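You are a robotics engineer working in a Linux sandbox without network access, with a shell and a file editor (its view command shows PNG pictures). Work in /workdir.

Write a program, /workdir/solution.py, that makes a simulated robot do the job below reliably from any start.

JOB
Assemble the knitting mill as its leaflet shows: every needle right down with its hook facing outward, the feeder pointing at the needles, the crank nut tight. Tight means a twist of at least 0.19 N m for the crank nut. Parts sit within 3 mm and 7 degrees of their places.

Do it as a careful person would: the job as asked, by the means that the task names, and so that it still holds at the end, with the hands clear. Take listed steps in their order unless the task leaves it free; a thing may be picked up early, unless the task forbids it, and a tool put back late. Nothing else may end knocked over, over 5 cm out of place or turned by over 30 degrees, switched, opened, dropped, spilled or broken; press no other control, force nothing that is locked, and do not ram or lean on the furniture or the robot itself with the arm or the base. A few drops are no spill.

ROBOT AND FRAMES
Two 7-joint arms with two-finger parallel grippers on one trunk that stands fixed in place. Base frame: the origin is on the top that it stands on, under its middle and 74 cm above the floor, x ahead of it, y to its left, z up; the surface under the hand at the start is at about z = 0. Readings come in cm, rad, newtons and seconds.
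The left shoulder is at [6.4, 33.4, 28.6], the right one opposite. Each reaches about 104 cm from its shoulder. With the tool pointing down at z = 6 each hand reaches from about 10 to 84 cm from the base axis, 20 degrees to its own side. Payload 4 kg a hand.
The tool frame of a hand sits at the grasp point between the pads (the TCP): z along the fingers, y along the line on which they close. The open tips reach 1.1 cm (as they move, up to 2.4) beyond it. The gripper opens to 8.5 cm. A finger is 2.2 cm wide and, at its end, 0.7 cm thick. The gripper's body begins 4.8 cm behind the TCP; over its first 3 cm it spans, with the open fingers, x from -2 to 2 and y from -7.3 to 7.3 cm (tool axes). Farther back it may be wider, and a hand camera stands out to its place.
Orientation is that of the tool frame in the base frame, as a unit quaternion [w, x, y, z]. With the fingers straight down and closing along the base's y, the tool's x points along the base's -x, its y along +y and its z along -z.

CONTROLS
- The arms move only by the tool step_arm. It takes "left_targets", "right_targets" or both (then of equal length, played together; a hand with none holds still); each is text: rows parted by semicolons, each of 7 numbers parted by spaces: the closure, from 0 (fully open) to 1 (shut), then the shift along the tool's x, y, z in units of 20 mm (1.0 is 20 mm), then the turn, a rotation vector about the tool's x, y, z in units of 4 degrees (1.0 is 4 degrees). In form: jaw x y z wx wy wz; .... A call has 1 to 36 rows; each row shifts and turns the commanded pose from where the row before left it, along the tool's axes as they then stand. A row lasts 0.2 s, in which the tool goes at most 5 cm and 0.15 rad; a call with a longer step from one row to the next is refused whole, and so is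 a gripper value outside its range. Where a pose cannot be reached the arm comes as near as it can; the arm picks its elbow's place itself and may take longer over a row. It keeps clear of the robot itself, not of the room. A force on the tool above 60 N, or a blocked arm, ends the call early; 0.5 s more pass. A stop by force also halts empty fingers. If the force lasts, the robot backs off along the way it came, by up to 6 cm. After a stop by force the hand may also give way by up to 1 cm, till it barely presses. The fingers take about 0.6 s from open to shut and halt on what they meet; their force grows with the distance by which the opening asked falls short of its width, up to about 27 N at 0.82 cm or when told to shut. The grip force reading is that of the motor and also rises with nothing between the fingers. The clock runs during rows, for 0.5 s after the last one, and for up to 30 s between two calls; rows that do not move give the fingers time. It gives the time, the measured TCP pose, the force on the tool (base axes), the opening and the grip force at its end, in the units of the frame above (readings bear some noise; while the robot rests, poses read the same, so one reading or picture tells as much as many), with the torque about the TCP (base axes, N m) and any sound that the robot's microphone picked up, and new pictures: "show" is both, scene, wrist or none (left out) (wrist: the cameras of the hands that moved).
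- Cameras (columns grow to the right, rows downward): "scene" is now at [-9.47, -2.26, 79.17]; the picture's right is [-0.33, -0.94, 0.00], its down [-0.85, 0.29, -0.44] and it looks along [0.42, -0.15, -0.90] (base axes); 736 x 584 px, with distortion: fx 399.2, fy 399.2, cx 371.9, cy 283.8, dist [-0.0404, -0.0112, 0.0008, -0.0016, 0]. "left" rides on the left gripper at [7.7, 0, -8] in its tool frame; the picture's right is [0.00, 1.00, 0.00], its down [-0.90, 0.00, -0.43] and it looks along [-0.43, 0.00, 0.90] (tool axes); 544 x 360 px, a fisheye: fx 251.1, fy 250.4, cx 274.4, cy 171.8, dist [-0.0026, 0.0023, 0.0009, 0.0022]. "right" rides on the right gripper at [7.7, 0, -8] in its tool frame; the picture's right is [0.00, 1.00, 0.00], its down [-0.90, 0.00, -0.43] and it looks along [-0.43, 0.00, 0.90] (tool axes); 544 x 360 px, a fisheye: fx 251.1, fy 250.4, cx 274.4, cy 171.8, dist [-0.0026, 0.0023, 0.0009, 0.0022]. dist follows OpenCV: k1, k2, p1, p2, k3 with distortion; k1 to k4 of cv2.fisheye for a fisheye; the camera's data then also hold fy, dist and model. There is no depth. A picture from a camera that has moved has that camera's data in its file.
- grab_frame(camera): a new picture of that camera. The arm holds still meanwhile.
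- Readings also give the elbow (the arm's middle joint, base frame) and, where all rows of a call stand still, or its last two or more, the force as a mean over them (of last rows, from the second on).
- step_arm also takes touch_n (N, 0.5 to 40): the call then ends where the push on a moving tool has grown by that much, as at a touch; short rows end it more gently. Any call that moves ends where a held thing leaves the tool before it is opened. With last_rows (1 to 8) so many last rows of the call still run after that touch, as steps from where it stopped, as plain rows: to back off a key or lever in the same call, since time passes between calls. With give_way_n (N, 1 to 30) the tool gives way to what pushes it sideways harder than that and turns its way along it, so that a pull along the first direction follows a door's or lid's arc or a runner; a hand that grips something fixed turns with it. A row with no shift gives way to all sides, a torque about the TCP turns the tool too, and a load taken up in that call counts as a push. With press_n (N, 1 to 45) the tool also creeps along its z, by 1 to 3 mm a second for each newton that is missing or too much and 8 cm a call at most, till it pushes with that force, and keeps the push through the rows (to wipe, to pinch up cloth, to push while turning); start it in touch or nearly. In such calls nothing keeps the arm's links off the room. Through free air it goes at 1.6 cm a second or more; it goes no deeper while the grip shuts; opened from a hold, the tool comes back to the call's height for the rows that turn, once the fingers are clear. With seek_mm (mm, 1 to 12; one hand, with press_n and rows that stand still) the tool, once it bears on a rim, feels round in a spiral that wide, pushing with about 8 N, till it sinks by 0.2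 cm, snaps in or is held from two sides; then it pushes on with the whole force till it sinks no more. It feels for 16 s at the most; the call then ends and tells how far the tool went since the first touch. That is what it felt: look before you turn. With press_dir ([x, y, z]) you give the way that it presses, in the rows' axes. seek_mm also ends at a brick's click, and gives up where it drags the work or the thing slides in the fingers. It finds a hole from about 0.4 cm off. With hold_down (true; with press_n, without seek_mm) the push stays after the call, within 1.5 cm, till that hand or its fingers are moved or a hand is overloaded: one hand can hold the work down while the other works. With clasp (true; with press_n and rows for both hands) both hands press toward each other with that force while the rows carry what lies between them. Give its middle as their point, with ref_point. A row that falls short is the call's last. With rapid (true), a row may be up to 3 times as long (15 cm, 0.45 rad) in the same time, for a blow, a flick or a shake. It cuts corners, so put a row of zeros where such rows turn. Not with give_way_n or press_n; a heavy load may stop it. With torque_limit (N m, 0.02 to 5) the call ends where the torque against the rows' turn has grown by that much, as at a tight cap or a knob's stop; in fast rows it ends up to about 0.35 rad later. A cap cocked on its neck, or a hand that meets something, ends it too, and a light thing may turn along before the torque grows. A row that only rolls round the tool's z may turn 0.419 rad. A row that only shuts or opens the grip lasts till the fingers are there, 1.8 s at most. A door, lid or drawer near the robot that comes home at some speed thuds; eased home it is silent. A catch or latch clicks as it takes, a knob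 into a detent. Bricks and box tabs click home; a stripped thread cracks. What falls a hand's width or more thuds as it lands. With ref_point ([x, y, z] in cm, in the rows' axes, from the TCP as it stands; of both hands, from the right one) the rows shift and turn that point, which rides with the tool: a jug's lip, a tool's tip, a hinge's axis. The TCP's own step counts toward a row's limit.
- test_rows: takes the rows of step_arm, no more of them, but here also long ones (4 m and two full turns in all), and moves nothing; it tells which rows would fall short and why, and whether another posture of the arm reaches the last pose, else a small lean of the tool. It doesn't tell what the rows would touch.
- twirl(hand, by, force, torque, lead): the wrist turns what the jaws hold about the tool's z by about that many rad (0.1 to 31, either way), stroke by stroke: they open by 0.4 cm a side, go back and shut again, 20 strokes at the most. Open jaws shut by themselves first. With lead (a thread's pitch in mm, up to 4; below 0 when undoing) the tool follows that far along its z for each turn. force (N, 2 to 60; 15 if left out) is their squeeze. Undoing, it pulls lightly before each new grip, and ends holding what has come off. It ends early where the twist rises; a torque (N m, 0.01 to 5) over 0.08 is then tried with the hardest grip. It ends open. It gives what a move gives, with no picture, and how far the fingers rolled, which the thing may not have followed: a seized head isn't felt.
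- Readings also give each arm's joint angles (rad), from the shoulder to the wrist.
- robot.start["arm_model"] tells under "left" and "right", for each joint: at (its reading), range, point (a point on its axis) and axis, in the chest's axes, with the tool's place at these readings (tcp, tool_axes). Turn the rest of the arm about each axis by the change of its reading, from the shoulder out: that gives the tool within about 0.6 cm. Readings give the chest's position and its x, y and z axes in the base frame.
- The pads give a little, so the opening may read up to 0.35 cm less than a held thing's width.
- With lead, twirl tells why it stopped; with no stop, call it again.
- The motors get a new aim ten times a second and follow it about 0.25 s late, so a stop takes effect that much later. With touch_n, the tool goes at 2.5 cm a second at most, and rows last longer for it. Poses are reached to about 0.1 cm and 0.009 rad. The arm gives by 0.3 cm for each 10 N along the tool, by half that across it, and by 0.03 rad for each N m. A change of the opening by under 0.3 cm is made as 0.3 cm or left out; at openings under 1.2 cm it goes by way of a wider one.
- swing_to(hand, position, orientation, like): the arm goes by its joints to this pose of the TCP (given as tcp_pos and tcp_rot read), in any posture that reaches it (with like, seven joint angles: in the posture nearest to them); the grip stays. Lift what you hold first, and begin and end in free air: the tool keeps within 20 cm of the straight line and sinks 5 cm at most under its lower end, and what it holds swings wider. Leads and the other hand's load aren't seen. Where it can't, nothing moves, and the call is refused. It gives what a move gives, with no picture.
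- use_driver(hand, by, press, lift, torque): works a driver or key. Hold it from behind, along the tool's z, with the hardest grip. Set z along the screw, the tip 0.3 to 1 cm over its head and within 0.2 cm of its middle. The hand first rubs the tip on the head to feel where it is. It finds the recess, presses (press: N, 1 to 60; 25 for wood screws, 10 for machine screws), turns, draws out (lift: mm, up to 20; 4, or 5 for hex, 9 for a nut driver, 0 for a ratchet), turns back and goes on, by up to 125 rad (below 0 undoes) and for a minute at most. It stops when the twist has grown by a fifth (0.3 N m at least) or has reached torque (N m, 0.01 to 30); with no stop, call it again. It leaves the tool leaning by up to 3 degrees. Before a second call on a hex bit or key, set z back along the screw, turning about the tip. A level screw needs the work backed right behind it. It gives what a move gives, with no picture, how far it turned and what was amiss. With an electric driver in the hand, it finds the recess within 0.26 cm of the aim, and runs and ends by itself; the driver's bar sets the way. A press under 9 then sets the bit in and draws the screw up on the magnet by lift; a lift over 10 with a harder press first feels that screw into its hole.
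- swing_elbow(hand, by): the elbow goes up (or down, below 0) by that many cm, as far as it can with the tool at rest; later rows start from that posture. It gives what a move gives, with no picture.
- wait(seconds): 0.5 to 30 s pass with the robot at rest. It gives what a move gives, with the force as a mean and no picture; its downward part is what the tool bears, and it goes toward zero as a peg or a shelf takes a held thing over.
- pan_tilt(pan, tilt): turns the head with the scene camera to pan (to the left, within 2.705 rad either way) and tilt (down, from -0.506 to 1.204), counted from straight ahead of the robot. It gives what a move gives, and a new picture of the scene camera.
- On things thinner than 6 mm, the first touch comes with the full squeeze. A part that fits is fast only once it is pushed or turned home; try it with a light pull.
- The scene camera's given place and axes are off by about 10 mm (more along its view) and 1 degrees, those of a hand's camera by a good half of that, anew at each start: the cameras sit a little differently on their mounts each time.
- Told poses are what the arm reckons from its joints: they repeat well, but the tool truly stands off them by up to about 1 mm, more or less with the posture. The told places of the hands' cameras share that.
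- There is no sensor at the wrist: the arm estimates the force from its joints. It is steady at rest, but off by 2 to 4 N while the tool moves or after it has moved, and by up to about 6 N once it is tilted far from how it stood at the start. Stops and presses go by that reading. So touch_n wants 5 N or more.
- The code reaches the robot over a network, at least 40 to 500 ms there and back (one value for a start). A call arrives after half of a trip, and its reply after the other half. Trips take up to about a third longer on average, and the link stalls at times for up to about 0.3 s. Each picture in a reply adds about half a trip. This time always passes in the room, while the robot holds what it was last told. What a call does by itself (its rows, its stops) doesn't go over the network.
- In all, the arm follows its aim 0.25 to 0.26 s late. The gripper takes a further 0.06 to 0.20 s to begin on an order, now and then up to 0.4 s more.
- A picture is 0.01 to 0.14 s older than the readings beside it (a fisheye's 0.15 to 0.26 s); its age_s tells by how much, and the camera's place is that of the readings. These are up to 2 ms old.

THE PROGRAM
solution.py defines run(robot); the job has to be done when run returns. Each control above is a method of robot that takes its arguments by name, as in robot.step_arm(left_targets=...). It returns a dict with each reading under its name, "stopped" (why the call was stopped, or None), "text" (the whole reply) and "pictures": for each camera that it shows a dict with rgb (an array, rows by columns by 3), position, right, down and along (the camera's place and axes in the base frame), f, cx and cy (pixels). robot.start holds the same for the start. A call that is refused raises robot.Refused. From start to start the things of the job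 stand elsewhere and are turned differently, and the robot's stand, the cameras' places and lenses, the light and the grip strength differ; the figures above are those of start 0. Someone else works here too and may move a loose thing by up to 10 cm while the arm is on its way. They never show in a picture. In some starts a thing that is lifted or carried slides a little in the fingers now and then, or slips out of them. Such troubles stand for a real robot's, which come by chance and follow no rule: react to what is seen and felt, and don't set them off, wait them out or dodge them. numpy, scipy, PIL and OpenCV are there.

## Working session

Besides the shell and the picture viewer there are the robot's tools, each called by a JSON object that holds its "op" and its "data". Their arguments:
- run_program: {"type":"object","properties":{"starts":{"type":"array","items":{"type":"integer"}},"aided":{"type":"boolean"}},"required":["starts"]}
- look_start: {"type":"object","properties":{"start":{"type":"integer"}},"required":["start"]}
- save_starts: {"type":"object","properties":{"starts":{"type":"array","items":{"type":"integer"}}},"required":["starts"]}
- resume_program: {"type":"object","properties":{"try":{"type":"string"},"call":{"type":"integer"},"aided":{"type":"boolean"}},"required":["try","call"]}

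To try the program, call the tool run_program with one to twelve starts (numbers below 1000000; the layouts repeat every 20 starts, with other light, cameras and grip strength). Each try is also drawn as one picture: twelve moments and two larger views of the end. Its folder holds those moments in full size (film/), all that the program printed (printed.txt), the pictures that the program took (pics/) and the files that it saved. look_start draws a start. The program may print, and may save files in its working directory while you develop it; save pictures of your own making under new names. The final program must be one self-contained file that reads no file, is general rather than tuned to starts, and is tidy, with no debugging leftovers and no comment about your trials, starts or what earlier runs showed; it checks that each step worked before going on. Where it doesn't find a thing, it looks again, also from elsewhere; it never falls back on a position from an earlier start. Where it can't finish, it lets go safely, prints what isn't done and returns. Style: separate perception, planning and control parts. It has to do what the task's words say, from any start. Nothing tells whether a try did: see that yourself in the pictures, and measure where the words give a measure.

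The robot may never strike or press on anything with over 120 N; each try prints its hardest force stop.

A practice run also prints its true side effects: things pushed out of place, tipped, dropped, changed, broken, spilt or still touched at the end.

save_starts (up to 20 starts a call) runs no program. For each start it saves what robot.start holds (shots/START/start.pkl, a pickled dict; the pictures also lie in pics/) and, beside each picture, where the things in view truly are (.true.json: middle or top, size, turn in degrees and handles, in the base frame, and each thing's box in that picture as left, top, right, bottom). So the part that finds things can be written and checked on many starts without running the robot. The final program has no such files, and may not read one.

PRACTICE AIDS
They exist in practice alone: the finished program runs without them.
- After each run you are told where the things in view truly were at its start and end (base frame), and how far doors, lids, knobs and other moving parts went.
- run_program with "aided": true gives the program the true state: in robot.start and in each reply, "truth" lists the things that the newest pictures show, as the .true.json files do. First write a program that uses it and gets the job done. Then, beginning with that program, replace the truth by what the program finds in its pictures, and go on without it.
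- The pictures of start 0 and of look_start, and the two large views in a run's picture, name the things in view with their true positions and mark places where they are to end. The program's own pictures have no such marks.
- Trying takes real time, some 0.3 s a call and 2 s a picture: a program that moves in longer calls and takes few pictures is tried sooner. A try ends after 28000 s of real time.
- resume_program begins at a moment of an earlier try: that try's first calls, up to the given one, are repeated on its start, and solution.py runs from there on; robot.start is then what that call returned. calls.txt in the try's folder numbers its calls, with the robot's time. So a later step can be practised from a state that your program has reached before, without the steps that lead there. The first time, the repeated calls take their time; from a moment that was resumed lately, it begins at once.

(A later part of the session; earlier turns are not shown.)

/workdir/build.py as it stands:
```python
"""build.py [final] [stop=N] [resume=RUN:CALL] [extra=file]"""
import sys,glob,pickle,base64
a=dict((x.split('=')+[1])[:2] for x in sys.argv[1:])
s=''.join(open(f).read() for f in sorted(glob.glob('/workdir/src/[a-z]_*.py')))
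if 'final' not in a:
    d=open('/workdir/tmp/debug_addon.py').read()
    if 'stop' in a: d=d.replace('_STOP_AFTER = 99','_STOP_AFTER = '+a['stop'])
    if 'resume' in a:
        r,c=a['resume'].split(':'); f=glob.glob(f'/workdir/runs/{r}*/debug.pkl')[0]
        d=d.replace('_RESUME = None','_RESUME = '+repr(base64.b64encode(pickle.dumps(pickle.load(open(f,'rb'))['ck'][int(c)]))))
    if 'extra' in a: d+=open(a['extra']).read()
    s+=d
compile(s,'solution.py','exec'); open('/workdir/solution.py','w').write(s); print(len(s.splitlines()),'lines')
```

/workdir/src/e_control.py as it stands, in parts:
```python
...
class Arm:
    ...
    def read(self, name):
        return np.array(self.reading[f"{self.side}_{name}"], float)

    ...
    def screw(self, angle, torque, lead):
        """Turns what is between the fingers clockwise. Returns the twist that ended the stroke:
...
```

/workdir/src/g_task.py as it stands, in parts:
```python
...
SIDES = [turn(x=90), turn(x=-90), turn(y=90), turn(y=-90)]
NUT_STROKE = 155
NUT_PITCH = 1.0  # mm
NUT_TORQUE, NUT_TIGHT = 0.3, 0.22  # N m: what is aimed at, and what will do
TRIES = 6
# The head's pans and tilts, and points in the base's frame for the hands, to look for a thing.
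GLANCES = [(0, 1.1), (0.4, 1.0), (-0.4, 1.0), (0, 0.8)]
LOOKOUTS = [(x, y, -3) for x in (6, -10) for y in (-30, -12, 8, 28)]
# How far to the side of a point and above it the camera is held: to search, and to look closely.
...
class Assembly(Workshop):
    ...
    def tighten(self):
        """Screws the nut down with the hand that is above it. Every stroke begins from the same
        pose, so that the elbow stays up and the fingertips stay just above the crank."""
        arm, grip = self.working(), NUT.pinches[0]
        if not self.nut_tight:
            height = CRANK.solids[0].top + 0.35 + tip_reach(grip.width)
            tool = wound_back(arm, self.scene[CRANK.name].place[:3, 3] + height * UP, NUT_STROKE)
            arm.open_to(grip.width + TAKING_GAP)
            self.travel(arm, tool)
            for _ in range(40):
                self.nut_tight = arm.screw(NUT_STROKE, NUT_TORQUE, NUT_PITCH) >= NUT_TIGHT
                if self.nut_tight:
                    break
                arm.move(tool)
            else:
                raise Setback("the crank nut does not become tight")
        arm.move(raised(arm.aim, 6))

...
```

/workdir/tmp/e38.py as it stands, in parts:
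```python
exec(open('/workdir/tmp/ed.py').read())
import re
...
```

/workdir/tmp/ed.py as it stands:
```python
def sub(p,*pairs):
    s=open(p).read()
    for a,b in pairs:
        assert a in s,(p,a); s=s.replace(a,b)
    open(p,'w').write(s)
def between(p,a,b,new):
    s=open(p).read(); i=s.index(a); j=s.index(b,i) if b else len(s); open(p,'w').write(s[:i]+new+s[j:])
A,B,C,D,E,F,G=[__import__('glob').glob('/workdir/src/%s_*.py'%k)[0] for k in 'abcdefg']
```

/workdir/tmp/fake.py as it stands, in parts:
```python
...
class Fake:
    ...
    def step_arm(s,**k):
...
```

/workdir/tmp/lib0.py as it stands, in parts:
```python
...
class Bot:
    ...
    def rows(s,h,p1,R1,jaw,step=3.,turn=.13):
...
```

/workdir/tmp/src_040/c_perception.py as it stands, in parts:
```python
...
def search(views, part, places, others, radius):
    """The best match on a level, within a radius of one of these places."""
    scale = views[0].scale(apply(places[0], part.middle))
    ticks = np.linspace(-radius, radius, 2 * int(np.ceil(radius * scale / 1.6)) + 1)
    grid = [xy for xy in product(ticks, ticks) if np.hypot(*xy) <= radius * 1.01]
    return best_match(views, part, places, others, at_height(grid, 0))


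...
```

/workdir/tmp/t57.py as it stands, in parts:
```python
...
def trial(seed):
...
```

```bash
cd /workdir && python - <<'E'
import re
L=open('/workdir/runs/044_start207/log.txt').read().split('\n')
tot=0
for i,l in enumerate(L):
    if ' twirl ' in l:
        r=float(re.search(r'rolled: ([\d.]+)',l)[1]); tot+=r
        print(l[:11], re.search(r'\} (\[.*?\])',l)[1], f'{r:.2f} {tot:.1f}', re.search(r'joints (\[.*?\]) elbow (\[.*?\])',L[i+1]).groups(), l.split('op')[1][:75].split("['")[0])
E
W=130 ./lg 044_start207 104 113 all | grep -v joints
```

```text
 111  262.9 [32.04 -19.28 9.13] 2.71 2.7 ('[0.85 0.38 0.47 2.31 -0.34 0.51 -0.94]', '[17 -21 68]') 3.6  
 113  278.0 [32.06 -19.29 9.10] 2.71 5.4 ('[0.74 0.37 0.33 2.31 -0.24 0.50 -1.06]', '[18 -23 68]') 3.72  
 115  293.1 [32.07 -19.31 9.06] 2.71 8.1 ('[0.69 0.36 0.26 2.31 -0.20 0.49 -1.09]', '[18 -24 68]') 3.76  
 117  308.5 [32.02 -19.25 9.06] 2.71 10.8 ('[0.68 0.36 0.26 2.31 -0.19 0.49 -1.10]', '[18 -24 68]') 3.76  
 119  323.6 [32.06 -19.31 9.07] 2.71 13.5 ('[0.68 0.36 0.25 2.31 -0.18 0.49 -1.11]', '[18 -24 68]') 3.76  
 121  338.7 [32.02 -19.30 9.05] 2.71 16.2 ('[0.67 0.36 0.24 2.31 -0.18 0.48 -1.11]', '[18 -24 68]') 3.72  
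 123  353.8 [32.05 -19.34 8.97] 2.71 18.9 ('[0.67 0.37 0.24 2.31 -0.18 0.48 -1.10]', '[18 -24 68]') 3.6  
 125  368.9 [32.05 -19.31 9.25] 2.71 21.6 ('[0.66 0.36 0.23 2.31 -0.18 0.49 -1.11]', '[18 -24 68]') 3.72  
 127  384.1 [32.05 -19.32 8.94] 2.71 24.3 ('[0.67 0.37 0.24 2.31 -0.19 0.48 -1.11]', '[18 -24 68]') 3.76  
 129  399.1 [32.06 -19.33 9.17] 2.71 27.0 ('[0.67 0.36 0.24 2.30 -0.17 0.50 -1.12]', '[18 -24 68]') 3.8  
 131  414.2 [32.07 -19.34 9.15] 2.71 29.8 ('[0.67 0.36 0.23 2.30 -0.17 0.49 -1.13]', '[18 -24 68]') 3.8  
 133  429.3 [32.05 -19.35 9.11] 2.71 32.5 ('[0.67 0.36 0.23 2.30 -0.17 0.49 -1.12]', '[18 -24 68]') 3.8  
 135  444.4 [32.04 -19.35 9.07] 2.71 35.2 ('[0.66 0.36 0.23 2.31 -0.18 0.48 -1.11]', '[18 -24 68]') 3.76  
 137  459.5 [32.06 -19.35 9.06] 2.71 37.9 ('[0.66 0.36 0.23 2.31 -0.18 0.48 -1.11]', '[18 -24 68]') 3.76  
 139  477.8 [32.05 -19.36 8.99] 2.71 40.6 ('[0.66 0.37 0.23 2.31 -0.18 0.48 -1.11]', '[18 -24 68]') 3.76  
 141  512.0 [31.91 -19.15 9.00] 2.71 43.3 ('[0.67 0.37 0.23 2.30 -0.17 0.49 -1.11]', '[18 -24 68]') 3.76  
 143  536.6 [32.07 -19.31 8.95] 2.71 46.0 ('[0.66 0.37 0.24 2.30 -0.19 0.49 -1.15]', '[18 -24 68]') 3.72  
 145  556.9 [31.98 -19.20 9.16] 0.68 46.7 ('[0.24 0.38 -0.31 2.29 0.23 0.50 0.33]', '[21 -30 68]') 3.76 the twist at the wrist rose to the torque asked for 
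104 . step_ r  [31.95 -19.18 9.71] F[-1 -1 2] op3.08  
105 . step_ r  [31.86 -19.28 15.46] F[-0 -0 1] op3.08  
106 fit p25 crank nut q0.87 n55 (31.93 -19.16 6.91 y31.6 t0.8) d[.03 .01 .10 .05 .81 0]
107 . step_ r  [31.86 -19.27 15.47] F[-0 -0 1] op3.6  
108 . swing r  [31.92 -19.18 15.01] F[-1 0 1] op3.6  
109 . step_ r  [31.89 -19.17 14.10] F[-0 0 2] op3.6  
110 . step_ r {'touch_n': 8} [31.90 -19.14 9.19] F[-1 -1 1] op3.6  
111 . twirl r {'by': 2.705260340591211, 'torque': .3} [32.04 -19.28 9.13] F[0 -2 2] op3.6  ['fingers rolled: 2.705']
112 . step_ r  [31.87 -19.13 9.15] F[-1 -1 1] op3.6  
113 . twirl r {'by': 2.705260340591211, 'torque': .3} [32.06 -19.29 9.10] F[-1 -1 1] op3.72  ['fingers rolled: 2.705']
```

```bash
cd /workdir; cat > tmp/x_twist.py <<'E'
import numpy as np
def run(robot):
    log=open('log.txt','w'); P=lambda *a,**k: print(*a,file=log,flush=True,**k)
    last=[robot.start]
    def go(rows,**k):
        for i in range(0,len(rows),36):
            last[0]=r=robot.step_arm(right_targets='; '.join(' '.join(f'{x:.4f}' for x in row) for row in rows[i:i+36]),**k)
        if 'heard' in r['text']: P('HEARD',[l for l in r['text'].split('\n') if 'heard' in l])
        return r
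    z=[0]*6; op=0.56
    def yaw():
        w,x,y,_=last[0]['right_tcp_rot']; return -2*np.arctan2(y,x)
    def back():
        go([[op,*z]]*2)
        for _ in range(3):
            d=(last[0]['right_joint angles'][6]-0.8)/0.8
            if abs(d)<0.03: break
            n=int(abs(d)/0.15)+1; go([[op,0,0,0,0,0,np.degrees(d)/4/n]]*n+[[op,*z]])
    back(); P('pos',last[0]['right_tcp_pos'],last[0]['right_joint angles'])
    for rep in range(2):
        for jaw in (op,1):
            back(); go([[jaw,*z]]); r=go([[jaw,*z]]*2)
            P('rest','shut' if jaw==1 else 'open',r['right_opening'],r['right_gripper_force'],f"{r['right_ft_torque'][2]:.2f} |",end=' ')
            v=[]
            for k in range(8): v.append(go([[jaw,0,0,0,0,0,1.5]]*2)['right_ft_torque'][2])
            P(np.round(v,2).tolist(),f'mean {np.mean(v):.3f}')
    for limit in (0.1,0.15,0.2,0.25,0.3,0.4):
        for jaw in (op,1):
            back(); go([[jaw,*z]]); go([[jaw,*z]]*2); y=yaw()
            r=go([[jaw,0,0,0,0,0,0.6]]*30,torque_limit=limit)
            P('limit',limit,'shut' if jaw==1 else 'open',f"rolled {(yaw()-y+np.pi)%(2*np.pi)-np.pi:.2f} tq {r['right_ft_torque'][2]:.2f}",(r['stopped'] or '')[:90])
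    back()
    r=robot.twirl(hand='right',by=2.7,torque=0.6,lead=1); P('twirl',r['stopped'],[l for l in r['text'].split('\n') if 'rolled' in l or 'strokes:' in l or 'heard' in l])
E
cp tmp/x_twist.py solution.py
```

```text
(no output)
```

{"op": "resume_program", "data": {"try": "044_start207", "call": 145}}

```text
start 207: the program ran to its end; ended at 780 s after 124 calls; force stops 0; side effects: none; picture: runs/045_start207/film.png
truly, at the start (base frame, cm): cam ring middle [46.4, 23.0, 2.4], turned 74.0 degrees; needle cylinder middle [24.0, 23.7, 3.9], turned 77.0 degrees; mill needle middle [21.5, -29.9, 5.0], turned -90.0 degrees; mill needle middle [21.5, -34.9, 5.0], turned -90.0 degrees; mill needle middle [21.5, -39.9, 5.0], turned -90.0 degrees; mill needle middle [26.0, -29.9, 5.0], turned -90.0 degrees; mill needle middle [26.0, -34.9, 5.0], turned -90.0 degrees; mill needle middle [26.0, -39.9, 5.0], turned -90.0 degrees; mill needle middle [30.5, -29.9, 5.0], turned -90.0 degrees; mill needle middle [30.5, -34.9, 5.0], turned -90.0 degrees; mill needle middle [30.5, -39.9, 5.0], turned -90.0 degrees; mill needle middle [35.0, -29.9, 5.0], turned -90.0 degrees; mill needle middle [35.0, -34.9, 5.0], turned -90.0 degrees; mill needle middle [35.0, -39.9, 5.0], turned -90.0 degrees; feeder mast middle [46.0, -3.4, 6.0], turned -90.0 degrees; yarn feeder middle [48.2, -9.0, 1.7], turned 161.0 degrees
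truly, at the end (base frame, cm): cam ring middle [32.0, -6.5, 5.6], turned 18.0 degrees; needle cylinder middle [32.0, -6.5, 7.7], turned 0.0 degrees; mill needle middle [21.5, -29.9, 5.0], turned -90.0 degrees; mill needle middle [21.5, -34.9, 5.0], turned -90.0 degrees; mill needle middle [21.5, -39.9, 5.0], turned -90.0 degrees; mill needle middle [26.0, -29.9, 5.0], turned -90.0 degrees; mill needle middle [26.0, -34.9, 5.0], turned -90.0 degrees; mill needle middle [26.0, -39.9, 5.0], turned -90.0 degrees; mill needle middle [30.5, -29.9, 5.0], turned -90.0 degrees; mill needle middle [30.5, -34.9, 5.0], turned -90.0 degrees; mill needle middle [30.5, -39.9, 5.0], turned -90.0 degrees; mill needle middle [35.0, -29.9, 5.0], turned -90.0 degrees; mill needle middle [35.0, -34.9, 5.0], turned -90.0 degrees; mill needle middle [35.0, -39.9, 5.0], turned -90.0 degrees; feeder mast middle [46.0, -3.4, 6.0], turned -90.0 degrees; yarn feeder middle [48.2, -9.0, 1.7], turned 161.0 degrees
```

{"op": "resume_program", "data": {"try": "041_start196", "call": 114}}

```text
start 196: the program ran to its end; ended at 616 s after 120 calls; force stops 0; side effects: none; picture: runs/046_start196/film.png
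truly, at the start (base frame, cm): cam ring middle [41.0, 24.5, 2.4], turned 112.0 degrees; needle cylinder middle [19.3, 18.3, 3.9], turned -174.0 degrees; mill needle middle [21.5, -29.9, 5.0], turned -90.0 degrees; mill needle middle [21.5, -34.9, 5.0], turned -90.0 degrees; mill needle middle [21.5, -39.9, 5.0], turned -90.0 degrees; mill needle middle [26.0, -29.9, 5.0], turned -90.0 degrees; mill needle middle [26.0, -34.9, 5.0], turned -90.0 degrees; mill needle middle [26.0, -39.9, 5.0], turned -90.0 degrees; mill needle middle [30.5, -29.9, 5.0], turned -90.0 degrees; mill needle middle [30.5, -34.9, 5.0], turned -90.0 degrees; mill needle middle [30.5, -39.9, 5.0], turned -90.0 degrees; mill needle middle [35.0, -29.9, 5.0], turned -90.0 degrees; mill needle middle [35.0, -34.9, 5.0], turned -90.0 degrees; mill needle middle [35.0, -39.9, 5.0], turned -90.0 degrees; feeder mast middle [46.0, -3.4, 6.0], turned -90.0 degrees; yarn feeder middle [46.0, -11.4, 1.7], turned -90.0 degrees
truly, at the end (base frame, cm): cam ring middle [32.0, -6.5, 5.6], turned 52.0 degrees; needle cylinder middle [32.0, -6.4, 7.7], turned 180.0 degrees; mill needle middle [21.5, -29.9, 5.0], turned -90.0 degrees; mill needle middle [21.5, -34.9, 5.0], turned -90.0 degrees; mill needle middle [21.5, -39.9, 5.0], turned -90.0 degrees; mill needle middle [26.0, -29.9, 5.0], turned -90.0 degrees; mill needle middle [26.0, -34.9, 5.0], turned -90.0 degrees; mill needle middle [26.0, -39.9, 5.0], turned -90.0 degrees; mill needle middle [30.5, -29.9, 5.0], turned -90.0 degrees; mill needle middle [30.5, -34.9, 5.0], turned -90.0 degrees; mill needle middle [30.5, -39.9, 5.0], turned -90.0 degrees; mill needle middle [35.0, -29.9, 5.0], turned -90.0 degrees; mill needle middle [35.0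, -34.9, 5.0], turned -90.0 degrees; mill needle middle [35.0, -39.9, 5.0], turned -90.0 degrees; feeder mast middle [46.0, -3.4, 6.0], turned -90.0 degrees; yarn feeder middle [46.0, -11.4, 1.7], turned -90.0 degrees
```

```bash
cd /workdir && python build.py final; for r in runs/045* runs/046*; do echo $r; cat $r/log.txt; done
```

```text
2143 lines
runs/045_start207
pos [31.95, -19.21, 9.19] [0.103, 0.408, -0.482, 2.288, 0.379, 0.517, 0.796]
rest open 3.76 0.1 0.03 | [-0.06, 0.05, -0.04, 0.0, -0.05, -0.06, -0.01, -0.1] mean -0.034
rest shut 2.4 24.1 -0.15 | [0.2, -0.05, 0.3, 0.18, 0.07, 0.14, -0.01, 0.18] mean 0.126
rest open 3.76 0.0 -0.03 | [-0.08, -0.13, -0.03, -0.16, -0.14, 0.02, 0.01, 0.04] mean -0.059
rest shut 2.44 25.0 -0.07 | [0.11, -0.02, 0.03, -0.01, 0.01, 0.2, -0.03, 0.2] mean 0.061
limit 0.1 open rolled 1.25 tq -0.10 
limit 0.1 shut rolled 0.04 tq -0.17 stopped in row 3 (right hand): the torque grew by the amount asked; the commanded pose is 
limit 0.15 open rolled 1.26 tq -0.07 
limit 0.15 shut rolled 0.04 tq -0.30 stopped in row 3 (right hand): the torque grew by the amount asked; the commanded pose is 
limit 0.2 open rolled 1.25 tq 0.00 
limit 0.2 shut rolled 0.06 tq -0.15 stopped in row 3 (right hand): the torque grew by the amount asked; the commanded pose is 
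limit 0.25 open rolled 1.26 tq 0.01 
limit 0.25 shut rolled 0.07 tq -0.06 stopped in row 3 (right hand): the torque grew by the amount asked; the commanded pose is 
limit 0.3 open rolled 1.26 tq 0.05 
limit 0.3 shut rolled 0.60 tq -0.07 stopped in row 16 (right hand): the torque grew by the amount asked; the commanded pose is
limit 0.4 open rolled 1.25 tq -0.08 
limit 0.4 shut rolled 1.25 tq 0.14 
twirl None ['fingers rolled: 2.705', 'strokes: 2']
runs/046_start196
pos [31.9, -19.17, 9.23] [0.23, 0.377, -0.325, 2.3, 0.26, 0.487, 0.796]
rest open 3.72 0.1 0.03 | [0.03, -0.03, -0.08, 0.03, -0.1, -0.04, 0.13, 0.13] mean 0.009
rest shut 2.48 41.8 0.02 | [0.19, 0.42, 0.46, 0.2, 0.23, 0.4, 0.06, 0.46] mean 0.302
rest open 3.72 0.0 0.03 | [0.06, 0.0, -0.04, 0.05, -0.1, 0.05, -0.03, -0.02] mean -0.004
rest shut 2.44 41.7 0.10 | [0.45, 0.05, 0.45, 0.34, 0.32, 0.5, 0.33, 0.4] mean 0.355
limit 0.1 open rolled 1.25 tq -0.04 
limit 0.1 shut rolled 0.04 tq -0.18 stopped in row 3 (right hand): the torque grew by the amount asked; the commanded pose is 
limit 0.15 open rolled 0.28 tq 0.10 stopped in row 9 (right hand): the torque grew by the amount asked; the commanded pose is 
limit 0.15 shut rolled 0.03 tq -0.26 stopped in row 3 (right hand): the torque grew by the amount asked; the commanded pose is 
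limit 0.2 open rolled 1.26 tq -0.03 
limit 0.2 shut rolled 0.03 tq -0.25 stopped in row 3 (right hand): the torque grew by the amount asked; the commanded pose is 
limit 0.25 open rolled 1.26 tq -0.07 
limit 0.25 shut rolled 0.04 tq -0.30 stopped in row 3 (right hand): the torque grew by the amount asked; the commanded pose is 
limit 0.3 open rolled 1.25 tq 0.14 
limit 0.3 shut rolled 0.08 tq -0.22 stopped in row 3 (right hand): the torque grew by the amount asked; the commanded pose is 
limit 0.4 open rolled 1.25 tq -0.14 
limit 0.4 shut rolled 0.07 tq -0.31 stopped in row 3 (right hand): the torque grew by the amount asked; the commanded pose is 
twirl None ['fingers rolled: 2.705', 'strokes: 2']
```

```bash
cd /workdir; python - <<'E'
s=open('tmp/x_twist.py').read()
s=s[:s.index("    for rep in range(2):")]+'''    def trial(limit,rows=30):
        go([[1,*z]]); r0=go([[1,*z]]*2); y=yaw()
        r=go([[1,0,0,0,0,0,0.3]]*rows,torque_limit=limit)
        P('limit',limit,f"base {r0['right_ft_torque'][2]:.2f} rolled {(yaw()-y+np.pi)%(2*np.pi)-np.pi:.3f} tq {r['right_ft_torque'][2]:.2f}",(r['stopped'] or '')[:20]); go([[op,*z]])
    trial(0.2); trial(0.25); trial(0.3)
    back(); go([[1,*z]]); go([[1,*z]]*2)
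    P('undo',[go([[1,0,0,0,0,0,-0.5]]*2)['right_ft_torque'][2] for k in range(14)])
    P('redo',[go([[1,0,0,0,0,0,0.5]]*2)['right_ft_torque'][2] for k in range(22)])
    go([[op,*z]])
'''
open('tmp/x_twist2.py','w').write(s)
E
cp tmp/x_twist2.py solution.py
```

```text
(no output)
```

{"op": "resume_program", "data": {"try": "041_start196", "call": 114}}

```text
start 196: the program ran to its end; ended at 489 s after 55 calls; force stops 0; side effects: none; picture: runs/047_start196/film.png
truly, at the start (base frame, cm): cam ring middle [41.0, 24.5, 2.4], turned 112.0 degrees; needle cylinder middle [19.3, 18.3, 3.9], turned -174.0 degrees; mill needle middle [21.5, -29.9, 5.0], turned -90.0 degrees; mill needle middle [21.5, -34.9, 5.0], turned -90.0 degrees; mill needle middle [21.5, -39.9, 5.0], turned -90.0 degrees; mill needle middle [26.0, -29.9, 5.0], turned -90.0 degrees; mill needle middle [26.0, -34.9, 5.0], turned -90.0 degrees; mill needle middle [26.0, -39.9, 5.0], turned -90.0 degrees; mill needle middle [30.5, -29.9, 5.0], turned -90.0 degrees; mill needle middle [30.5, -34.9, 5.0], turned -90.0 degrees; mill needle middle [30.5, -39.9, 5.0], turned -90.0 degrees; mill needle middle [35.0, -29.9, 5.0], turned -90.0 degrees; mill needle middle [35.0, -34.9, 5.0], turned -90.0 degrees; mill needle middle [35.0, -39.9, 5.0], turned -90.0 degrees; feeder mast middle [46.0, -3.4, 6.0], turned -90.0 degrees; yarn feeder middle [46.0, -11.4, 1.7], turned -90.0 degrees
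truly, at the end (base frame, cm): cam ring middle [32.0, -6.5, 5.6], turned 52.0 degrees; needle cylinder middle [32.0, -6.4, 7.7], turned 180.0 degrees; mill needle middle [21.5, -29.9, 5.0], turned -90.0 degrees; mill needle middle [21.5, -34.9, 5.0], turned -90.0 degrees; mill needle middle [21.5, -39.9, 5.0], turned -90.0 degrees; mill needle middle [26.0, -29.9, 5.0], turned -90.0 degrees; mill needle middle [26.0, -34.9, 5.0], turned -90.0 degrees; mill needle middle [26.0, -39.9, 5.0], turned -90.0 degrees; mill needle middle [30.5, -29.9, 5.0], turned -90.0 degrees; mill needle middle [30.5, -34.9, 5.0], turned -90.0 degrees; mill needle middle [30.5, -39.9, 5.0], turned -90.0 degrees; mill needle middle [35.0, -29.9, 5.0], turned -90.0 degrees; mill needle middle [35.0, -34.9, 5.0], turned -90.0 degrees; mill needle middle [35.0, -39.9, 5.0], turned -90.0 degrees; feeder mast middle [46.0, -3.4, 6.0], turned -90.0 degrees; yarn feeder middle [46.0, -11.4, 1.7], turned -90.0 degrees
```

```bash
cd /workdir && python build.py final; cat runs/047*/log.txt
```

```text
2143 lines
pos [31.9, -19.17, 9.23] [0.23, 0.377, -0.325, 2.3, 0.26, 0.487, 0.796]
limit 0.2 base 0.02 rolled 0.011 tq -0.21 stopped in row 3 (ri
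limit 0.25 base 0.08 rolled 0.011 tq -0.14 stopped in row 2 (ri
limit 0.3 base 0.05 rolled 0.014 tq -0.22 stopped in row 3 (ri
undo [-0.2, -0.08, -0.18, -0.14, -0.14, -0.11, -0.2, -0.1, -0.05, -0.02, -0.06, 0.02, -0.01, 0.11]
redo [0.08, 0.09, 0.16, 0.09, 0.04, 0.06, 0.13, 0.15, 0.07, 0.14, 0.28, 0.21, 0.32, 0.45, 0.4, 0.41, 0.35, 0.19, 0.14, 0.01, 0.25, 0.39]
```

```bash
cd /workdir && cat > tmp/e39.py <<'E'
exec(open('/workdir/tmp/ed.py').read())
sub(G,('''NUT_STROKE = 155
NUT_PITCH = 1.0  # mm
NUT_TORQUE, NUT_TIGHT = 0.3, 0.22  # N m: what is aimed at, and what will do
''','''NUT_STROKE = 155
NUT_PITCH = 1.0  # mm
NUT_TIGHT = 0.22  # N m
# The twist asked of each stroke. It is lowered once the nut's six turns of thread are well used
# up, since weak fingers slip before they reach the first figure.
NUT_TWISTS = [0.3] * 17 + [0.24] * 20
'''),('''            for _ in range(40):
                self.nut_tight = arm.screw(NUT_STROKE, NUT_TORQUE, NUT_PITCH) >= NUT_TIGHT
''','''            for torque in NUT_TWISTS:
                self.nut_tight = arm.screw(NUT_STROKE, torque, NUT_PITCH) >= NUT_TIGHT
'''))
E
python tmp/e39.py && awk 'length>100{print FILENAME": "FNR}' src/*.py; python build.py final; grep -n -E "fit p[0-9]+ yarn|held p[0-9]+ needle q0.[0-3]|track p[0-9]+ needle rack q0.[0-3]" runs/041_start199/log.txt runs/041_start202/log.txt | cut -c1-170; W=150 ./lg 041_start207 262 345 | grep -v "^.* \. " | cut -c1-170 | head -60
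```

```text
2146 lines
runs/041_start199/log.txt:330: 194  630.3  held p47 needle q0.20 n10 (34.08 -2.72 11.76 y-29.3 t0.1) d[0.00 0.00 -0.00 0.00 -0.00 0.00] 0.0s
runs/041_start199/log.txt:550: 339  930.1  refit p81 yarn feeder q1.00 n77 (46.07 -5.51 1.10 y-89.8 t0.0) d[0.06 -0.02 0.00 -0.00 -0.00 -0.22] 0.1s
runs/041_start199/log.txt:554: 342  934.2  refit p82 yarn feeder q0.90 n99 (46.07 -5.48 1.10 y-89.6 t0.0) d[0.00 0.02 0.00 -0.00 0.00 0.25] 0.1s
runs/041_start199/log.txt:569: 353  950.9  fit p84 yarn feeder q0.55 n77 (32.15 7.57 12.80 y-90.8 t1.1) d[0.06 -0.16 0.00 1.06 0.39 -0.85] 0.0s
runs/041_start199/log.txt:570: 353  950.9  fit p84 yarn feeder q0.88 n75 (32.15 7.39 12.79 y-89.6 t2.4) d[0.06 -0.12 -0.01 0.84 0.40 0.36] 0.0s
runs/041_start199/log.txt:571: 353  950.9  fit p84 yarn feeder q0.88 n75 (32.15 7.39 12.79 y-89.6 t2.4) d[0.06 0.10 0.00 -0.65 0.39 0.36] 0.0s
runs/041_start199/log.txt:579: 359  957.9  fit p85 yarn feeder q0.92 n77 (32.13 7.67 12.80 y-88.8 t0.4) d[0.03 -0.04 -0.00 0.31 0.22 1.16] 0.0s
runs/041_start199/log.txt:580: 359  957.9  fit p85 yarn feeder q0.92 n77 (32.13 7.67 12.80 y-88.8 t0.4) d[0.03 0.18 -0.00 -1.18 0.21 1.16] 0.0s
runs/041_start199/log.txt:581: 359  957.9  fit p85 yarn feeder q0.49 n73 (32.15 7.17 12.78 y-88.5 t3.7) d[0.05 -0.09 -0.00 0.64 0.28 1.42] 0.0s
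runs/041_start199/log.txt:583: 360  957.9  fit p86 yarn feeder q0.95 n73 (32.13 7.69 12.84 y-88.6 t1.1) d[0.01 0.01 0.04 1.08 0.08 0.09] 0.0s
runs/041_start202/log.txt:459: 249  692.2  held p70 needle q0.24 n17 (36.35 1.03 11.81 y-29.5 t0.1) d[-0.00 -0.00 0.00 0.00 0.00 -0.00] 0.0s
runs/041_start202/log.txt:528: 293  770.0  track p81 needle rack q0.37 n95 (28.27 -25.09 1.11 y-0.4 t0.0) d[0.01 0.03 0.00 -0.00 0.00 -0.04] 0.0s
runs/041_start202/log.txt:696: 405  999.8  refit p107 yarn feeder q0.91 n53 (46.16 -0.29 1.10 y-90.2 t0.0) d[0.06 0.36 0.00 -0.00 -0.00 -0.10] 0.1s
runs/041_start202/log.txt:700: 408 1003.3  refit p108 yarn feeder q0.85 n85 (46.03 -0.29 1.10 y-89.8 t0.0) d[-0.12 0.01 0.00 -0.00 0.00 0.37] 0.1s
runs/041_start202/log.txt:716: 420 1019.6  fit p110 yarn feeder q0.81 n53 (32.01 12.79 12.81 y-90.2 t0.4) d[-0.04 -0.03 0.00 0.24 -0.26 0.33] 0.0s
runs/041_start202/log.txt:717: 420 1019.6  fit p110 yarn feeder q0.74 n53 (32.01 12.79 12.81 y-90.2 t0.4) d[-0.04 0.19 0.01 -1.24 -0.24 0.32] 0.0s
runs/041_start202/log.txt:718: 420 1019.6  fit p110 yarn feeder q0.60 n53 (32.02 12.29 12.79 y-89.6 t3.6) d[-0.03 -0.09 -0.00 0.62 -0.26 0.86] 0.0s
runs/041_start202/log.txt:720: 421 1019.6  fit p111 yarn feeder q0.94 n50 (32.00 12.83 12.87 y-90.2 t2.0) d[0.09 -0.06 0.07 2.00 0.31 -0.25] 0.0s
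264 fit p60 needle q0.88 n24 (34.45 -2.14 6.85 y59.3 t0.6) d[.01 .01 -.14 -.45 .37 -.88]
264 == CHECKPOINT step 12 needle
264 plan needle 7 right w0.6 lean0 at [30.6 -39.8 8.5] cam[.0 -1.0] to cyl [-5 0] seat180/0
267 track p61 needle rack q0.96 n206 (28.22 -34.87 1.13 y0.4 t0.0) d[-.08 -.10 0 0 0 .18]
267 fit p61 needle q0.63 n30 (30.52 -39.84 1.13 y-89.6 t0.0) d[.01 .01 0 -.03 -.04 -.01]
270 track p62 needle rack q0.75 n216 (28.27 -34.79 1.13 y0.4 t0.0) d[.05 .07 0 0 0 -.09]
270 fit p62 needle q0.66 n53 (30.55 -39.78 1.13 y-89.7 t0.2) d[0 0 0 -.02 -.15 -.03]
273 SETBACK the needle slipped out of the fingers
273 == CHECKPOINT recover
274 == CHECKPOINT step 12 needle
282 find_strays p63 needle [39.6 -29.4 1.6]up[-1.0 .0 -.0]x[-.0 -.0] 4s
288 confirm p66 needle [39.5 -29.4 1.6]up[-1.0 .0 .0]x[-.0 .0] 1s
288 plan needle 7 right w0.6 lean0 at [39.8 -28.3 3.7] cam[.3 1.0] to board [12 -29] seat90/90 3.4s
291 fit p69 needle q0.96 n71 (38.50 -33.16 1.56 y74.8 t90.0) d[.02 -.01 0 .02 .10 .18]
294 fit p70 needle q0.78 n85 (38.51 -33.19 1.55 y75.1 t90.0) d[0 -.03 -.02 .09 .17 .07]
308 confirm p71 needle [44.1 -31.3 1.6]up[-1.0 -.0 -.0]x[.0 -.0] 1s
308 plan needle 7 right w0.6 lean45 at [44.1 -29.4 3.7] cam[.0 -.7] to board [12 -25] seat90/0 1.4s
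311 fit p74 needle q0.99 n68 (44.11 -35.19 1.57 y90.3 t90.0) d[.02 .04 0 0 -.09 .22]
314 fit p75 needle q0.84 n100 (44.10 -35.17 1.56 y90.0 t90.0) d[0 .02 0 -.01 -.29 .02]
316 SETBACK the needle slipped out of the fingers
316 == CHECKPOINT recover
317 == CHECKPOINT step 12 needle
324 find_strays p76 needle [42.4 -28.4 1.6]up[-1.0 -.0 .0]x[-.0 -.0] 4s
332 confirm p79 needle [42.4 -28.3 1.4]up[.0 1.0 -.0]x[-.9 -.3] 1s
332 plan needle 7 right w0.9 lean0 at [42.4 -28.5 3.7] cam[.3 -.9] to board [12 -29] seat180/90 3.5s
335 fit p82 needle q0.85 n72 (43.66 -32.13 1.42 y-161.6 t89.9) d[.05 -.09 -.01 .08 -.03 -.08]
338 fit p83 needle q0.88 n92 (43.66 -32.19 1.41 y-161.8 t90.0) d[-.01 -.06 -.01 -.01 -.08 -.09]
```

```bash
cd /workdir && grep -n "^def \|^class " src/c_perception.py | tr '\n' ' ' | cut -c1-2500; echo; sed -n '/^def held/,/^def sag/p' src/c_perception.py; sed -n '/^def sag/,/^$/p' src/c_perception.py
```

```text
25:def told_camera(picture): 29:def unhidden(points, eye, bodies, margin=-0.03): 38:def buried(points, bodies, depth=0.0): 44:class View: 188:def fit(views, part, guess, others, slack=FLAT, axes=None, focus=None, reaches=(4, 2.5, 1.5, 1.5)): 217:def best_match(views, part, places, others, offsets): 236:def search(views, part, places, others, radius): 244:def swivelled(part, place, rotation): 250:def spun(part, place, yaws): 254:def upright(place): 258:def yaws_to_try(view, part, place): 264:def colour_share(view, part, place, others): 273:def white_balance(views, base): 283:class Scene: 340:def leans(part, place): 345:def merit(found): 349:def guesses(view, part, scene): 367:def squared(views, place, others, slack): 374:def measure_round(view, part, guess, others, radius): 389:def measure(view, part, guess, others, radius): 397:def likely(views, part, found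, others): 405:def stances(part, place, scene): 411:def find(view, part, scene, fallen=False): 422:def track(view, scene, name, radius, others=(), focus=None): 430:def refit(views, scene, part, guess, others): 447:def blanked(view, scene): 460:def streaks(view, scene): 472:def cuts(eye, rays, other_eye, other_rays): 479:def struts(views, scene, length): 501:def rolls(place): 508:def lying_matches(views, part, scene): 524:def standing_matches(views, part, scene, point): 532:def judged(views, scene, part, found): 542:def rod_fits(views, part, scene, point): 551:def tumbled_fits(views, part, scene, *places): 563:def find_strays(views, part, scene, point): 575:def confirm(views, scene, part, guess): 593:def seated(view, scene, name): 601:def sag(view, scene): 611:def held(view, load, contact): 634:def sight_base(view, guess): 647:def camera_mount(views, sightings, mount): 

def held(view, load, contact):
    """The place of the part between the fingers, or None. It may have slid down or along the pads,
    or pivoted on them. Of a rod, the camera can tell only how it stands across the pads."""
    part, axes, place = load.part, view.tool @ contact, view.tool @ load.place
    if part in RODS:
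        found = fit([view], part, place, [], (0.01, 0.05, 0.01, 0.7, 0.05, 0.3), axes)
        return found.place if merit(found) > 0.25 else place

    def scored(along, down, angle):
        slack = (0.1, 0.05, 0.05, 0.7, 1.0, 5.0 if part in (RING, CYLINDER) else 1.0)
        guess = raised(axes @ shift(x=along) @ turn(y=angle) @ inverse(axes) @ place, -down)
        found = fit([view], part, guess, [], slack, axes)
        return found.quality - 0.05 * np.hypot(along, down) - 0.005 * abs(angle), found.place

    quality, unmoved = scored(0, 0, 0)
    if quality >= 0.8:
        return unmoved
    slips = product((0, -0.3, 0.3, -0.6, 0.6), (0, 0.2, 0.4, 0.6, 0.9), (0, -4, 4, -8, 8))
    choices = [(quality + 0.12, unmoved), *(scored(*slip) for slip in slips)]
    quality, place = max(choices, key=lambda choice: choice[0])
    return place if quality > 0.4 else None


def sight_base(view, guess):
    """Fits the base in the picture of a camera that is only roughly known."""
    starts = [search([view], BASE, spun(BASE, raised(guess, rise), (0, -3, 3)), [], 3.5)[0]
              for rise in (0, -1, 1)]
    fits, reaches = [], (7, 4, 2.5, 1.5, 1.5)
    for place in starts:
        for _ in range(2):
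            found = fit([view], BASE, place, [Body(STOPS, place)], FREE, reaches=reaches)
            place = found.place
        fits.append(found)
    return max(fits, key=merit)


def camera_mount(views, sightings, mount):
    """Where a camera sits on its hand, and where the base stands, from fits of the base in views
    with the hand turned in different ways. The base's known height fixes the camera's."""
    relative = [inverse(view.camera) @ place for view, place in zip(views, sightings)]

    def unpack(x):
        return mount @ twist(x[:6]), pose((x[6], x[7], BOARD_TOP + BASE_HEIGHT), x[8])

    def misfit(x):
        new_mount, base = unpack(x)
        errors = [untwist(inverse(base) @ view.tool @ new_mount @ seen) / ([0.04] * 3 + [0.25] * 3)
                  for view, seen in zip(views, relative)]
        return np.r_[np.ravel(errors), x[:6] / ([0.6] * 3 + [0.7] * 3)]

    first = [0] * 6 + [*sightings[0][:2, 3], yaw_of(sightings[0])]
    result = least_squares(misfit, first, loss="soft_l1")
    return *unpack(result.x), np.abs(result.fun).max()


def sag(view, scene):
    """How far the feeder is from its place because the mast leans in its socket."""
    mast, others = scene[MAST.name].place, scene.screens(FEEDER.name, MAST.name)
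    foot = track(view, scene, BASE.name, 0.4, focus=mast[:3, 3]).place @ shift(*SOCKET)
    slack = (0.03, 0.03, 0.02, 3, 3, 3)
    fits = [fit([view], FEEDER, foot @ turn(x=lean) @ PEG, others, slack, foot)
            for lean in (0, 1.5, 3)]
    return (max(fits, key=merit).place - foot @ PEG)[:3, 3] * [1, 1, 0]
```

```bash
cd /workdir && python build.py final && cp -r src tmp/src_048 && md5sum solution.py && grep -n -i -E "debug|pickle|open\(|_log|start [0-9]|trial" solution.py | head
```

```text
2146 lines
b0e099817c6947a9b3b3a8273478087b  solution.py
```

{"op": "run_program", "data": {"starts": [300,301,305,309,312]}}

```text
start 300: the program ran to its end; ended at 963 s after 400 calls; force stops 0; side effects: none; picture: runs/048_start300/film.png
truly, at the start (base frame, cm): cam ring middle [42.1, 17.2, 2.4], turned 105.0 degrees; needle cylinder middle [15.6, 12.1, 3.7], turned 112.0 degrees; mill needle middle [21.5, -34.9, 5.0], turned -90.0 degrees; mill needle middle [21.5, -39.9, 5.0], turned -90.0 degrees; mill needle middle [21.5, -44.9, 5.0], turned -90.0 degrees; mill needle middle [26.0, -34.9, 5.0], turned -90.0 degrees; mill needle middle [26.0, -39.9, 5.0], turned -90.0 degrees; mill needle middle [26.0, -44.9, 5.0], turned -90.0 degrees; mill needle middle [30.5, -34.9, 5.0], turned -90.0 degrees; mill needle middle [30.5, -39.9, 5.0], turned -90.0 degrees; mill needle middle [30.5, -44.9, 5.0], turned -90.0 degrees; mill needle middle [35.0, -34.9, 5.0], turned -90.0 degrees; mill needle middle [35.0, -39.9, 5.0], turned -90.0 degrees; mill needle middle [35.0, -44.9, 5.0], turned -90.0 degrees; feeder mast middle [46.0, -8.4, 6.0], turned -90.0 degrees; yarn feeder middle [43.9, -19.3, 1.7], turned -153.0 degrees
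truly, at the end (base frame, cm): cam ring middle [31.9, -11.5, 5.6], turned 39.0 degrees; needle cylinder middle [32.0, -11.4, 7.7], turned -1.0 degrees; mill needle middle [32.0, -16.2, 10.9], turned -91.0 degrees; mill needle middle [34.4, -15.6, 10.9], turned -61.0 degrees; mill needle middle [36.2, -13.8, 10.9], turned -30.0 degrees; mill needle middle [29.5, -15.5, 10.9], turned -120.0 degrees; mill needle middle [36.8, -11.4, 10.9], turned -1.0 degrees; mill needle middle [29.6, -7.2, 10.9], turned 119.0 degrees; mill needle middle [27.8, -13.7, 10.9], turned -151.0 degrees; mill needle middle [36.2, -9.0, 10.9], turned 29.0 degrees; mill needle middle [34.4, -7.2, 10.9], turned 59.0 degrees; mill needle middle [27.2, -11.3, 10.9], turned 180.0 degrees; mill needle middle [32.0, -6.6, 10.9], turned 90.0 degrees; mill needle middle [27.9, -9.0, 10.9], turned 150.0 degrees; feeder mast middle [32.0, -2.2, 9.2], turned -90.0 degrees; yarn feeder middle [32.0, -3.2, 13.4], turned -90.0 degrees
The knitting mill is assembled.

start 301: the program ran to its end; ended at 1031 s after 376 calls; force stops 0; side effects: none; picture: runs/048_start301/film.png
truly, at the start (base frame, cm): cam ring middle [38.1, 34.7, 2.4], turned 57.0 degrees; needle cylinder middle [19.0, 32.3, 3.9], turned -17.0 degrees; mill needle middle [16.5, -19.9, 5.0], turned -90.0 degrees; mill needle middle [16.5, -24.9, 5.0], turned -90.0 degrees; mill needle middle [16.5, -29.9, 5.0], turned -90.0 degrees; mill needle middle [21.0, -19.9, 5.0], turned -90.0 degrees; mill needle middle [21.0, -24.9, 5.0], turned -90.0 degrees; mill needle middle [21.0, -29.9, 5.0], turned -90.0 degrees; mill needle middle [25.5, -19.9, 5.0], turned -90.0 degrees; mill needle middle [25.5,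 -24.9, 5.0], turned -90.0 degrees; mill needle middle [25.5, -29.9, 5.0], turned -90.0 degrees; mill needle middle [30.0, -19.9, 5.0], turned -90.0 degrees; mill needle middle [30.0, -24.9, 5.0], turned -90.0 degrees; mill needle middle [30.0, -29.9, 5.0], turned -90.0 degrees; feeder mast middle [41.0, 6.6, 6.0], turned -90.0 degrees; yarn feeder middle [41.0, -1.4, 1.7], turned -90.0 degrees
truly, at the end (base frame, cm): cam ring middle [27.0, 3.6, 5.6], turned -30.0 degrees; needle cylinder middle [27.0, 3.7, 7.7], turned -90.0 degrees; mill needle middle [22.2, 3.7, 10.9], turned 180.0 degrees; mill needle middle [22.9, 1.3, 10.9], turned -150.0 degrees; mill needle middle [24.6, -0.5, 10.9], turned -120.0 degrees; mill needle middle [29.4, -0.5, 10.9], turned -60.0 degrees; mill needle middle [31.2, 1.2, 10.9], turned -30.0 degrees; mill needle middle [27.1, -1.1, 10.9], turned -90.0 degrees; mill needle middle [31.2, 6.1, 10.9], turned 30.0 degrees; mill needle middle [22.9, 6.1, 10.9], turned 150.0 degrees; mill needle middle [31.8, 3.7, 10.9], turned 0.0 degrees; mill needle middle [24.6, 7.8, 10.9], turned 120.0 degrees; mill needle middle [27.1, 8.5, 10.9], turned 90.0 degrees; mill needle middle [29.4, 7.8, 10.9], turned 60.0 degrees; feeder mast middle [27.0, 12.8, 9.2], turned -90.0 degrees; yarn feeder middle [27.0, 11.8, 13.4], turned -92.0 degrees
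The knitting mill is assembled.

start 305: the program ran to its end; ended at 970 s after 388 calls; force stops 0; side effects: none; picture: runs/048_start305/film.png
truly, at the start (base frame, cm): cam ring middle [41.5, 40.1, 2.4], turned -90.0 degrees; needle cylinder middle [18.3, 45.0, 3.9], turned 29.0 degrees; mill needle middle [21.5, -4.9, 5.0], turned -90.0 degrees; mill needle middle [21.5, -9.9, 5.0], turned -90.0 degrees; mill needle middle [21.5, -14.9, 5.0], turned -90.0 degrees; mill needle middle [26.0, -4.9, 5.0], turned -90.0 degrees; mill needle middle [26.0, -9.9, 5.0], turned -90.0 degrees; mill needle middle [26.0, -14.9, 5.0], turned -90.0 degrees; mill needle middle [30.5, -4.9, 5.0], turned -90.0 degrees; mill needle middle [30.5, -9.9, 5.0], turned -90.0 degrees; mill needle middle [30.5, -14.9, 5.0], turned -90.0 degrees; mill needle middle [35.0, -4.9, 5.0], turned -90.0 degrees; mill needle middle [35.0, -9.9, 5.0], turned -90.0 degrees; mill needle middle [35.0, -14.9, 5.0], turned -90.0 degrees; feeder mast middle [46.0, 21.6, 6.0], turned -90.0 degrees; yarn feeder middle [46.0, 13.6, 1.7], turned -90.0 degrees
truly, at the end (base frame, cm): cam ring middle [32.0, 18.6, 5.6], turned -90.0 degrees; needle cylinder middle [32.1, 18.6, 7.7], turned 0.0 degrees; mill needle middle [36.2, 20.9, 10.9], turned 30.0 degrees; mill needle middle [29.6, 14.4, 10.9], turned -120.0 degrees; mill needle middle [32.1, 13.8, 10.9], turned -90.0 degrees; mill needle middle [27.9, 16.2, 10.9], turned -150.0 degrees; mill needle middle [36.9, 18.6, 10.9], turned 0.0 degrees; mill needle middle [34.5, 14.4, 10.9], turned -60.0 degrees; mill needle middle [27.9, 21.0, 10.9], turned 150.0 degrees; mill needle middle [34.4, 22.7, 10.9], turned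 60.0 degrees; mill needle middle [36.2, 16.2, 10.9], turned -30.0 degrees; mill needle middle [29.7, 22.7, 10.9], turned 120.0 degrees; mill needle middle [32.1, 23.3, 10.9], turned 90.0 degrees; mill needle middle [27.3, 18.6, 10.9], turned 180.0 degrees; feeder mast middle [32.0, 27.8, 9.2], turned -90.0 degrees; yarn feeder middle [32.0, 26.7, 13.4], turned -90.0 degrees
The knitting mill is assembled.

start 309: the program ran to its end; ended at 929 s after 394 calls; force stops 0; side effects: none; picture: runs/048_start309/film.png
truly, at the start (base frame, cm): cam ring middle [37.8, 18.4, 2.4], turned 15.0 degrees; needle cylinder middle [15.6, 10.7, 3.7], turned 143.0 degrees; mill needle middle [21.5, -34.9, 5.0], turned -90.0 degrees; mill needle middle [21.5, -39.9, 5.0], turned -90.0 degrees; mill needle middle [21.5, -44.9, 5.0], turned -90.0 degrees; mill needle middle [26.0, -34.9, 5.0], turned -90.0 degrees; mill needle middle [26.0, -39.9, 5.0], turned -90.0 degrees; mill needle middle [26.0, -44.9, 5.0], turned -90.0 degrees; mill needle middle [30.5, -34.9, 5.0], turned -90.0 degrees; mill needle middle [30.5, -39.9, 5.0], turned -90.0 degrees; mill needle middle [30.5, -44.9, 5.0], turned -90.0 degrees; mill needle middle [35.0, -34.9, 5.0], turned -90.0 degrees; mill needle middle [35.0, -39.9, 5.0], turned -90.0 degrees; mill needle middle [35.0, -44.9, 5.0], turned -90.0 degrees; feeder mast middle [46.0, -8.4, 6.0], turned -90.0 degrees; yarn feeder middle [48.1, -14.1, 1.7], turned 176.0 degrees
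truly, at the end (base frame, cm): cam ring middle [32.0, -11.4, 5.6], turned -45.0 degrees; needle cylinder middle [32.0, -11.4, 7.7], turned 90.0 degrees; mill needle middle [31.9, -16.2, 10.9], turned -90.0 degrees; mill needle middle [34.3, -15.6, 10.9], turned -60.0 degrees; mill needle middle [36.1, -13.8, 10.9], turned -30.0 degrees; mill needle middle [29.5, -15.5, 10.9], turned -120.0 degrees; mill needle middle [36.8, -11.4, 10.9], turned 0.0 degrees; mill needle middle [29.6, -7.2, 10.9], turned 119.0 degrees; mill needle middle [27.8, -13.8, 10.9], turned -150.0 degrees; mill needle middle [36.1, -9.0, 10.9], turned 30.0 degrees; mill needle middle [34.3, -7.3, 10.9], turned 60.0 degrees; mill needle middle [27.2, -11.4, 10.9], turned 180.0 degrees; mill needle middle [27.8, -9.0, 10.9], turned 150.0 degrees; mill needle middle [32.0, -6.6, 10.9], turned 90.0 degrees; feeder mast middle [32.0, -2.2, 9.2], turned -90.0 degrees; yarn feeder middle [32.0, -3.2, 13.4], turned -90.0 degrees
Trying again: the needle slipped out of the fingers.
The knitting mill is assembled.

start 312: the program ran to its end; ended at 991 s after 384 calls; force stops 0; side effects: none; picture: runs/048_start312/film.png
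truly, at the start (base frame, cm): cam ring middle [38.4, 24.1, 2.4], turned -141.0 degrees; needle cylinder middle [16.2, 19.9, 3.8], turned -121.0 degrees; mill needle middle [21.5, -24.9, 5.0], turned -90.0 degrees; mill needle middle [21.5, -29.9, 5.0], turned -90.0 degrees; mill needle middle [21.5, -34.9, 5.0], turned -90.0 degrees; mill needle middle [26.0, -24.9, 5.0], turned -90.0 degrees; mill needle middle [26.0, -29.9, 5.0], turned -90.0 degrees; mill needle middle [26.0, -34.9, 5.0], turned -90.0 degrees; mill needle middle [30.5, -24.9, 5.0], turned -90.0 degrees; mill needle middle [30.5, -29.9, 5.0], turned -90.0 degrees; mill needle middle [30.5, -34.9, 5.0], turned -90.0 degrees; mill needle middle [35.0, -24.9, 5.0], turned -90.0 degrees; mill needle middle [35.0, -29.9, 5.0], turned -90.0 degrees; mill needle middle [35.0, -34.9, 5.0], turned -90.0 degrees; feeder mast middle [46.0, 1.6, 6.0], turned -90.0 degrees; yarn feeder middle [46.0, -6.5, 1.7], turned -90.0 degrees
truly, at the end (base frame, cm): cam ring middle [32.0, -1.5, 5.6], turned 159.0 degrees; needle cylinder middle [32.0, -1.4, 7.7], turned -180.0 degrees; mill needle middle [27.8, -3.8, 10.9], turned -150.0 degrees; mill needle middle [29.6, -5.6, 10.9], turned -120.0 degrees; mill needle middle [32.0, -6.2, 10.9], turned -90.0 degrees; mill needle middle [27.2, -1.4, 10.9], turned -180.0 degrees; mill needle middle [36.1, -3.8, 10.9], turned -30.0 degrees; mill needle middle [34.4, -5.6, 10.9], turned -60.0 degrees; mill needle middle [34.4, 2.7, 10.9], turned 60.0 degrees; mill needle middle [36.8, -1.4, 10.9], turned 0.0 degrees; mill needle middle [36.1, 1.0, 10.9], turned 30.0 degrees; mill needle middle [29.6, 2.7, 10.9], turned 120.0 degrees; mill needle middle [27.8,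 1.0, 10.9], turned 150.0 degrees; mill needle middle [31.9, 3.4, 10.9], turned 90.0 degrees; feeder mast middle [32.0, 7.8, 9.2], turned -90.0 degrees; yarn feeder middle [32.0, 6.7, 13.4], turned -90.0 degrees
The knitting mill is assembled.
```

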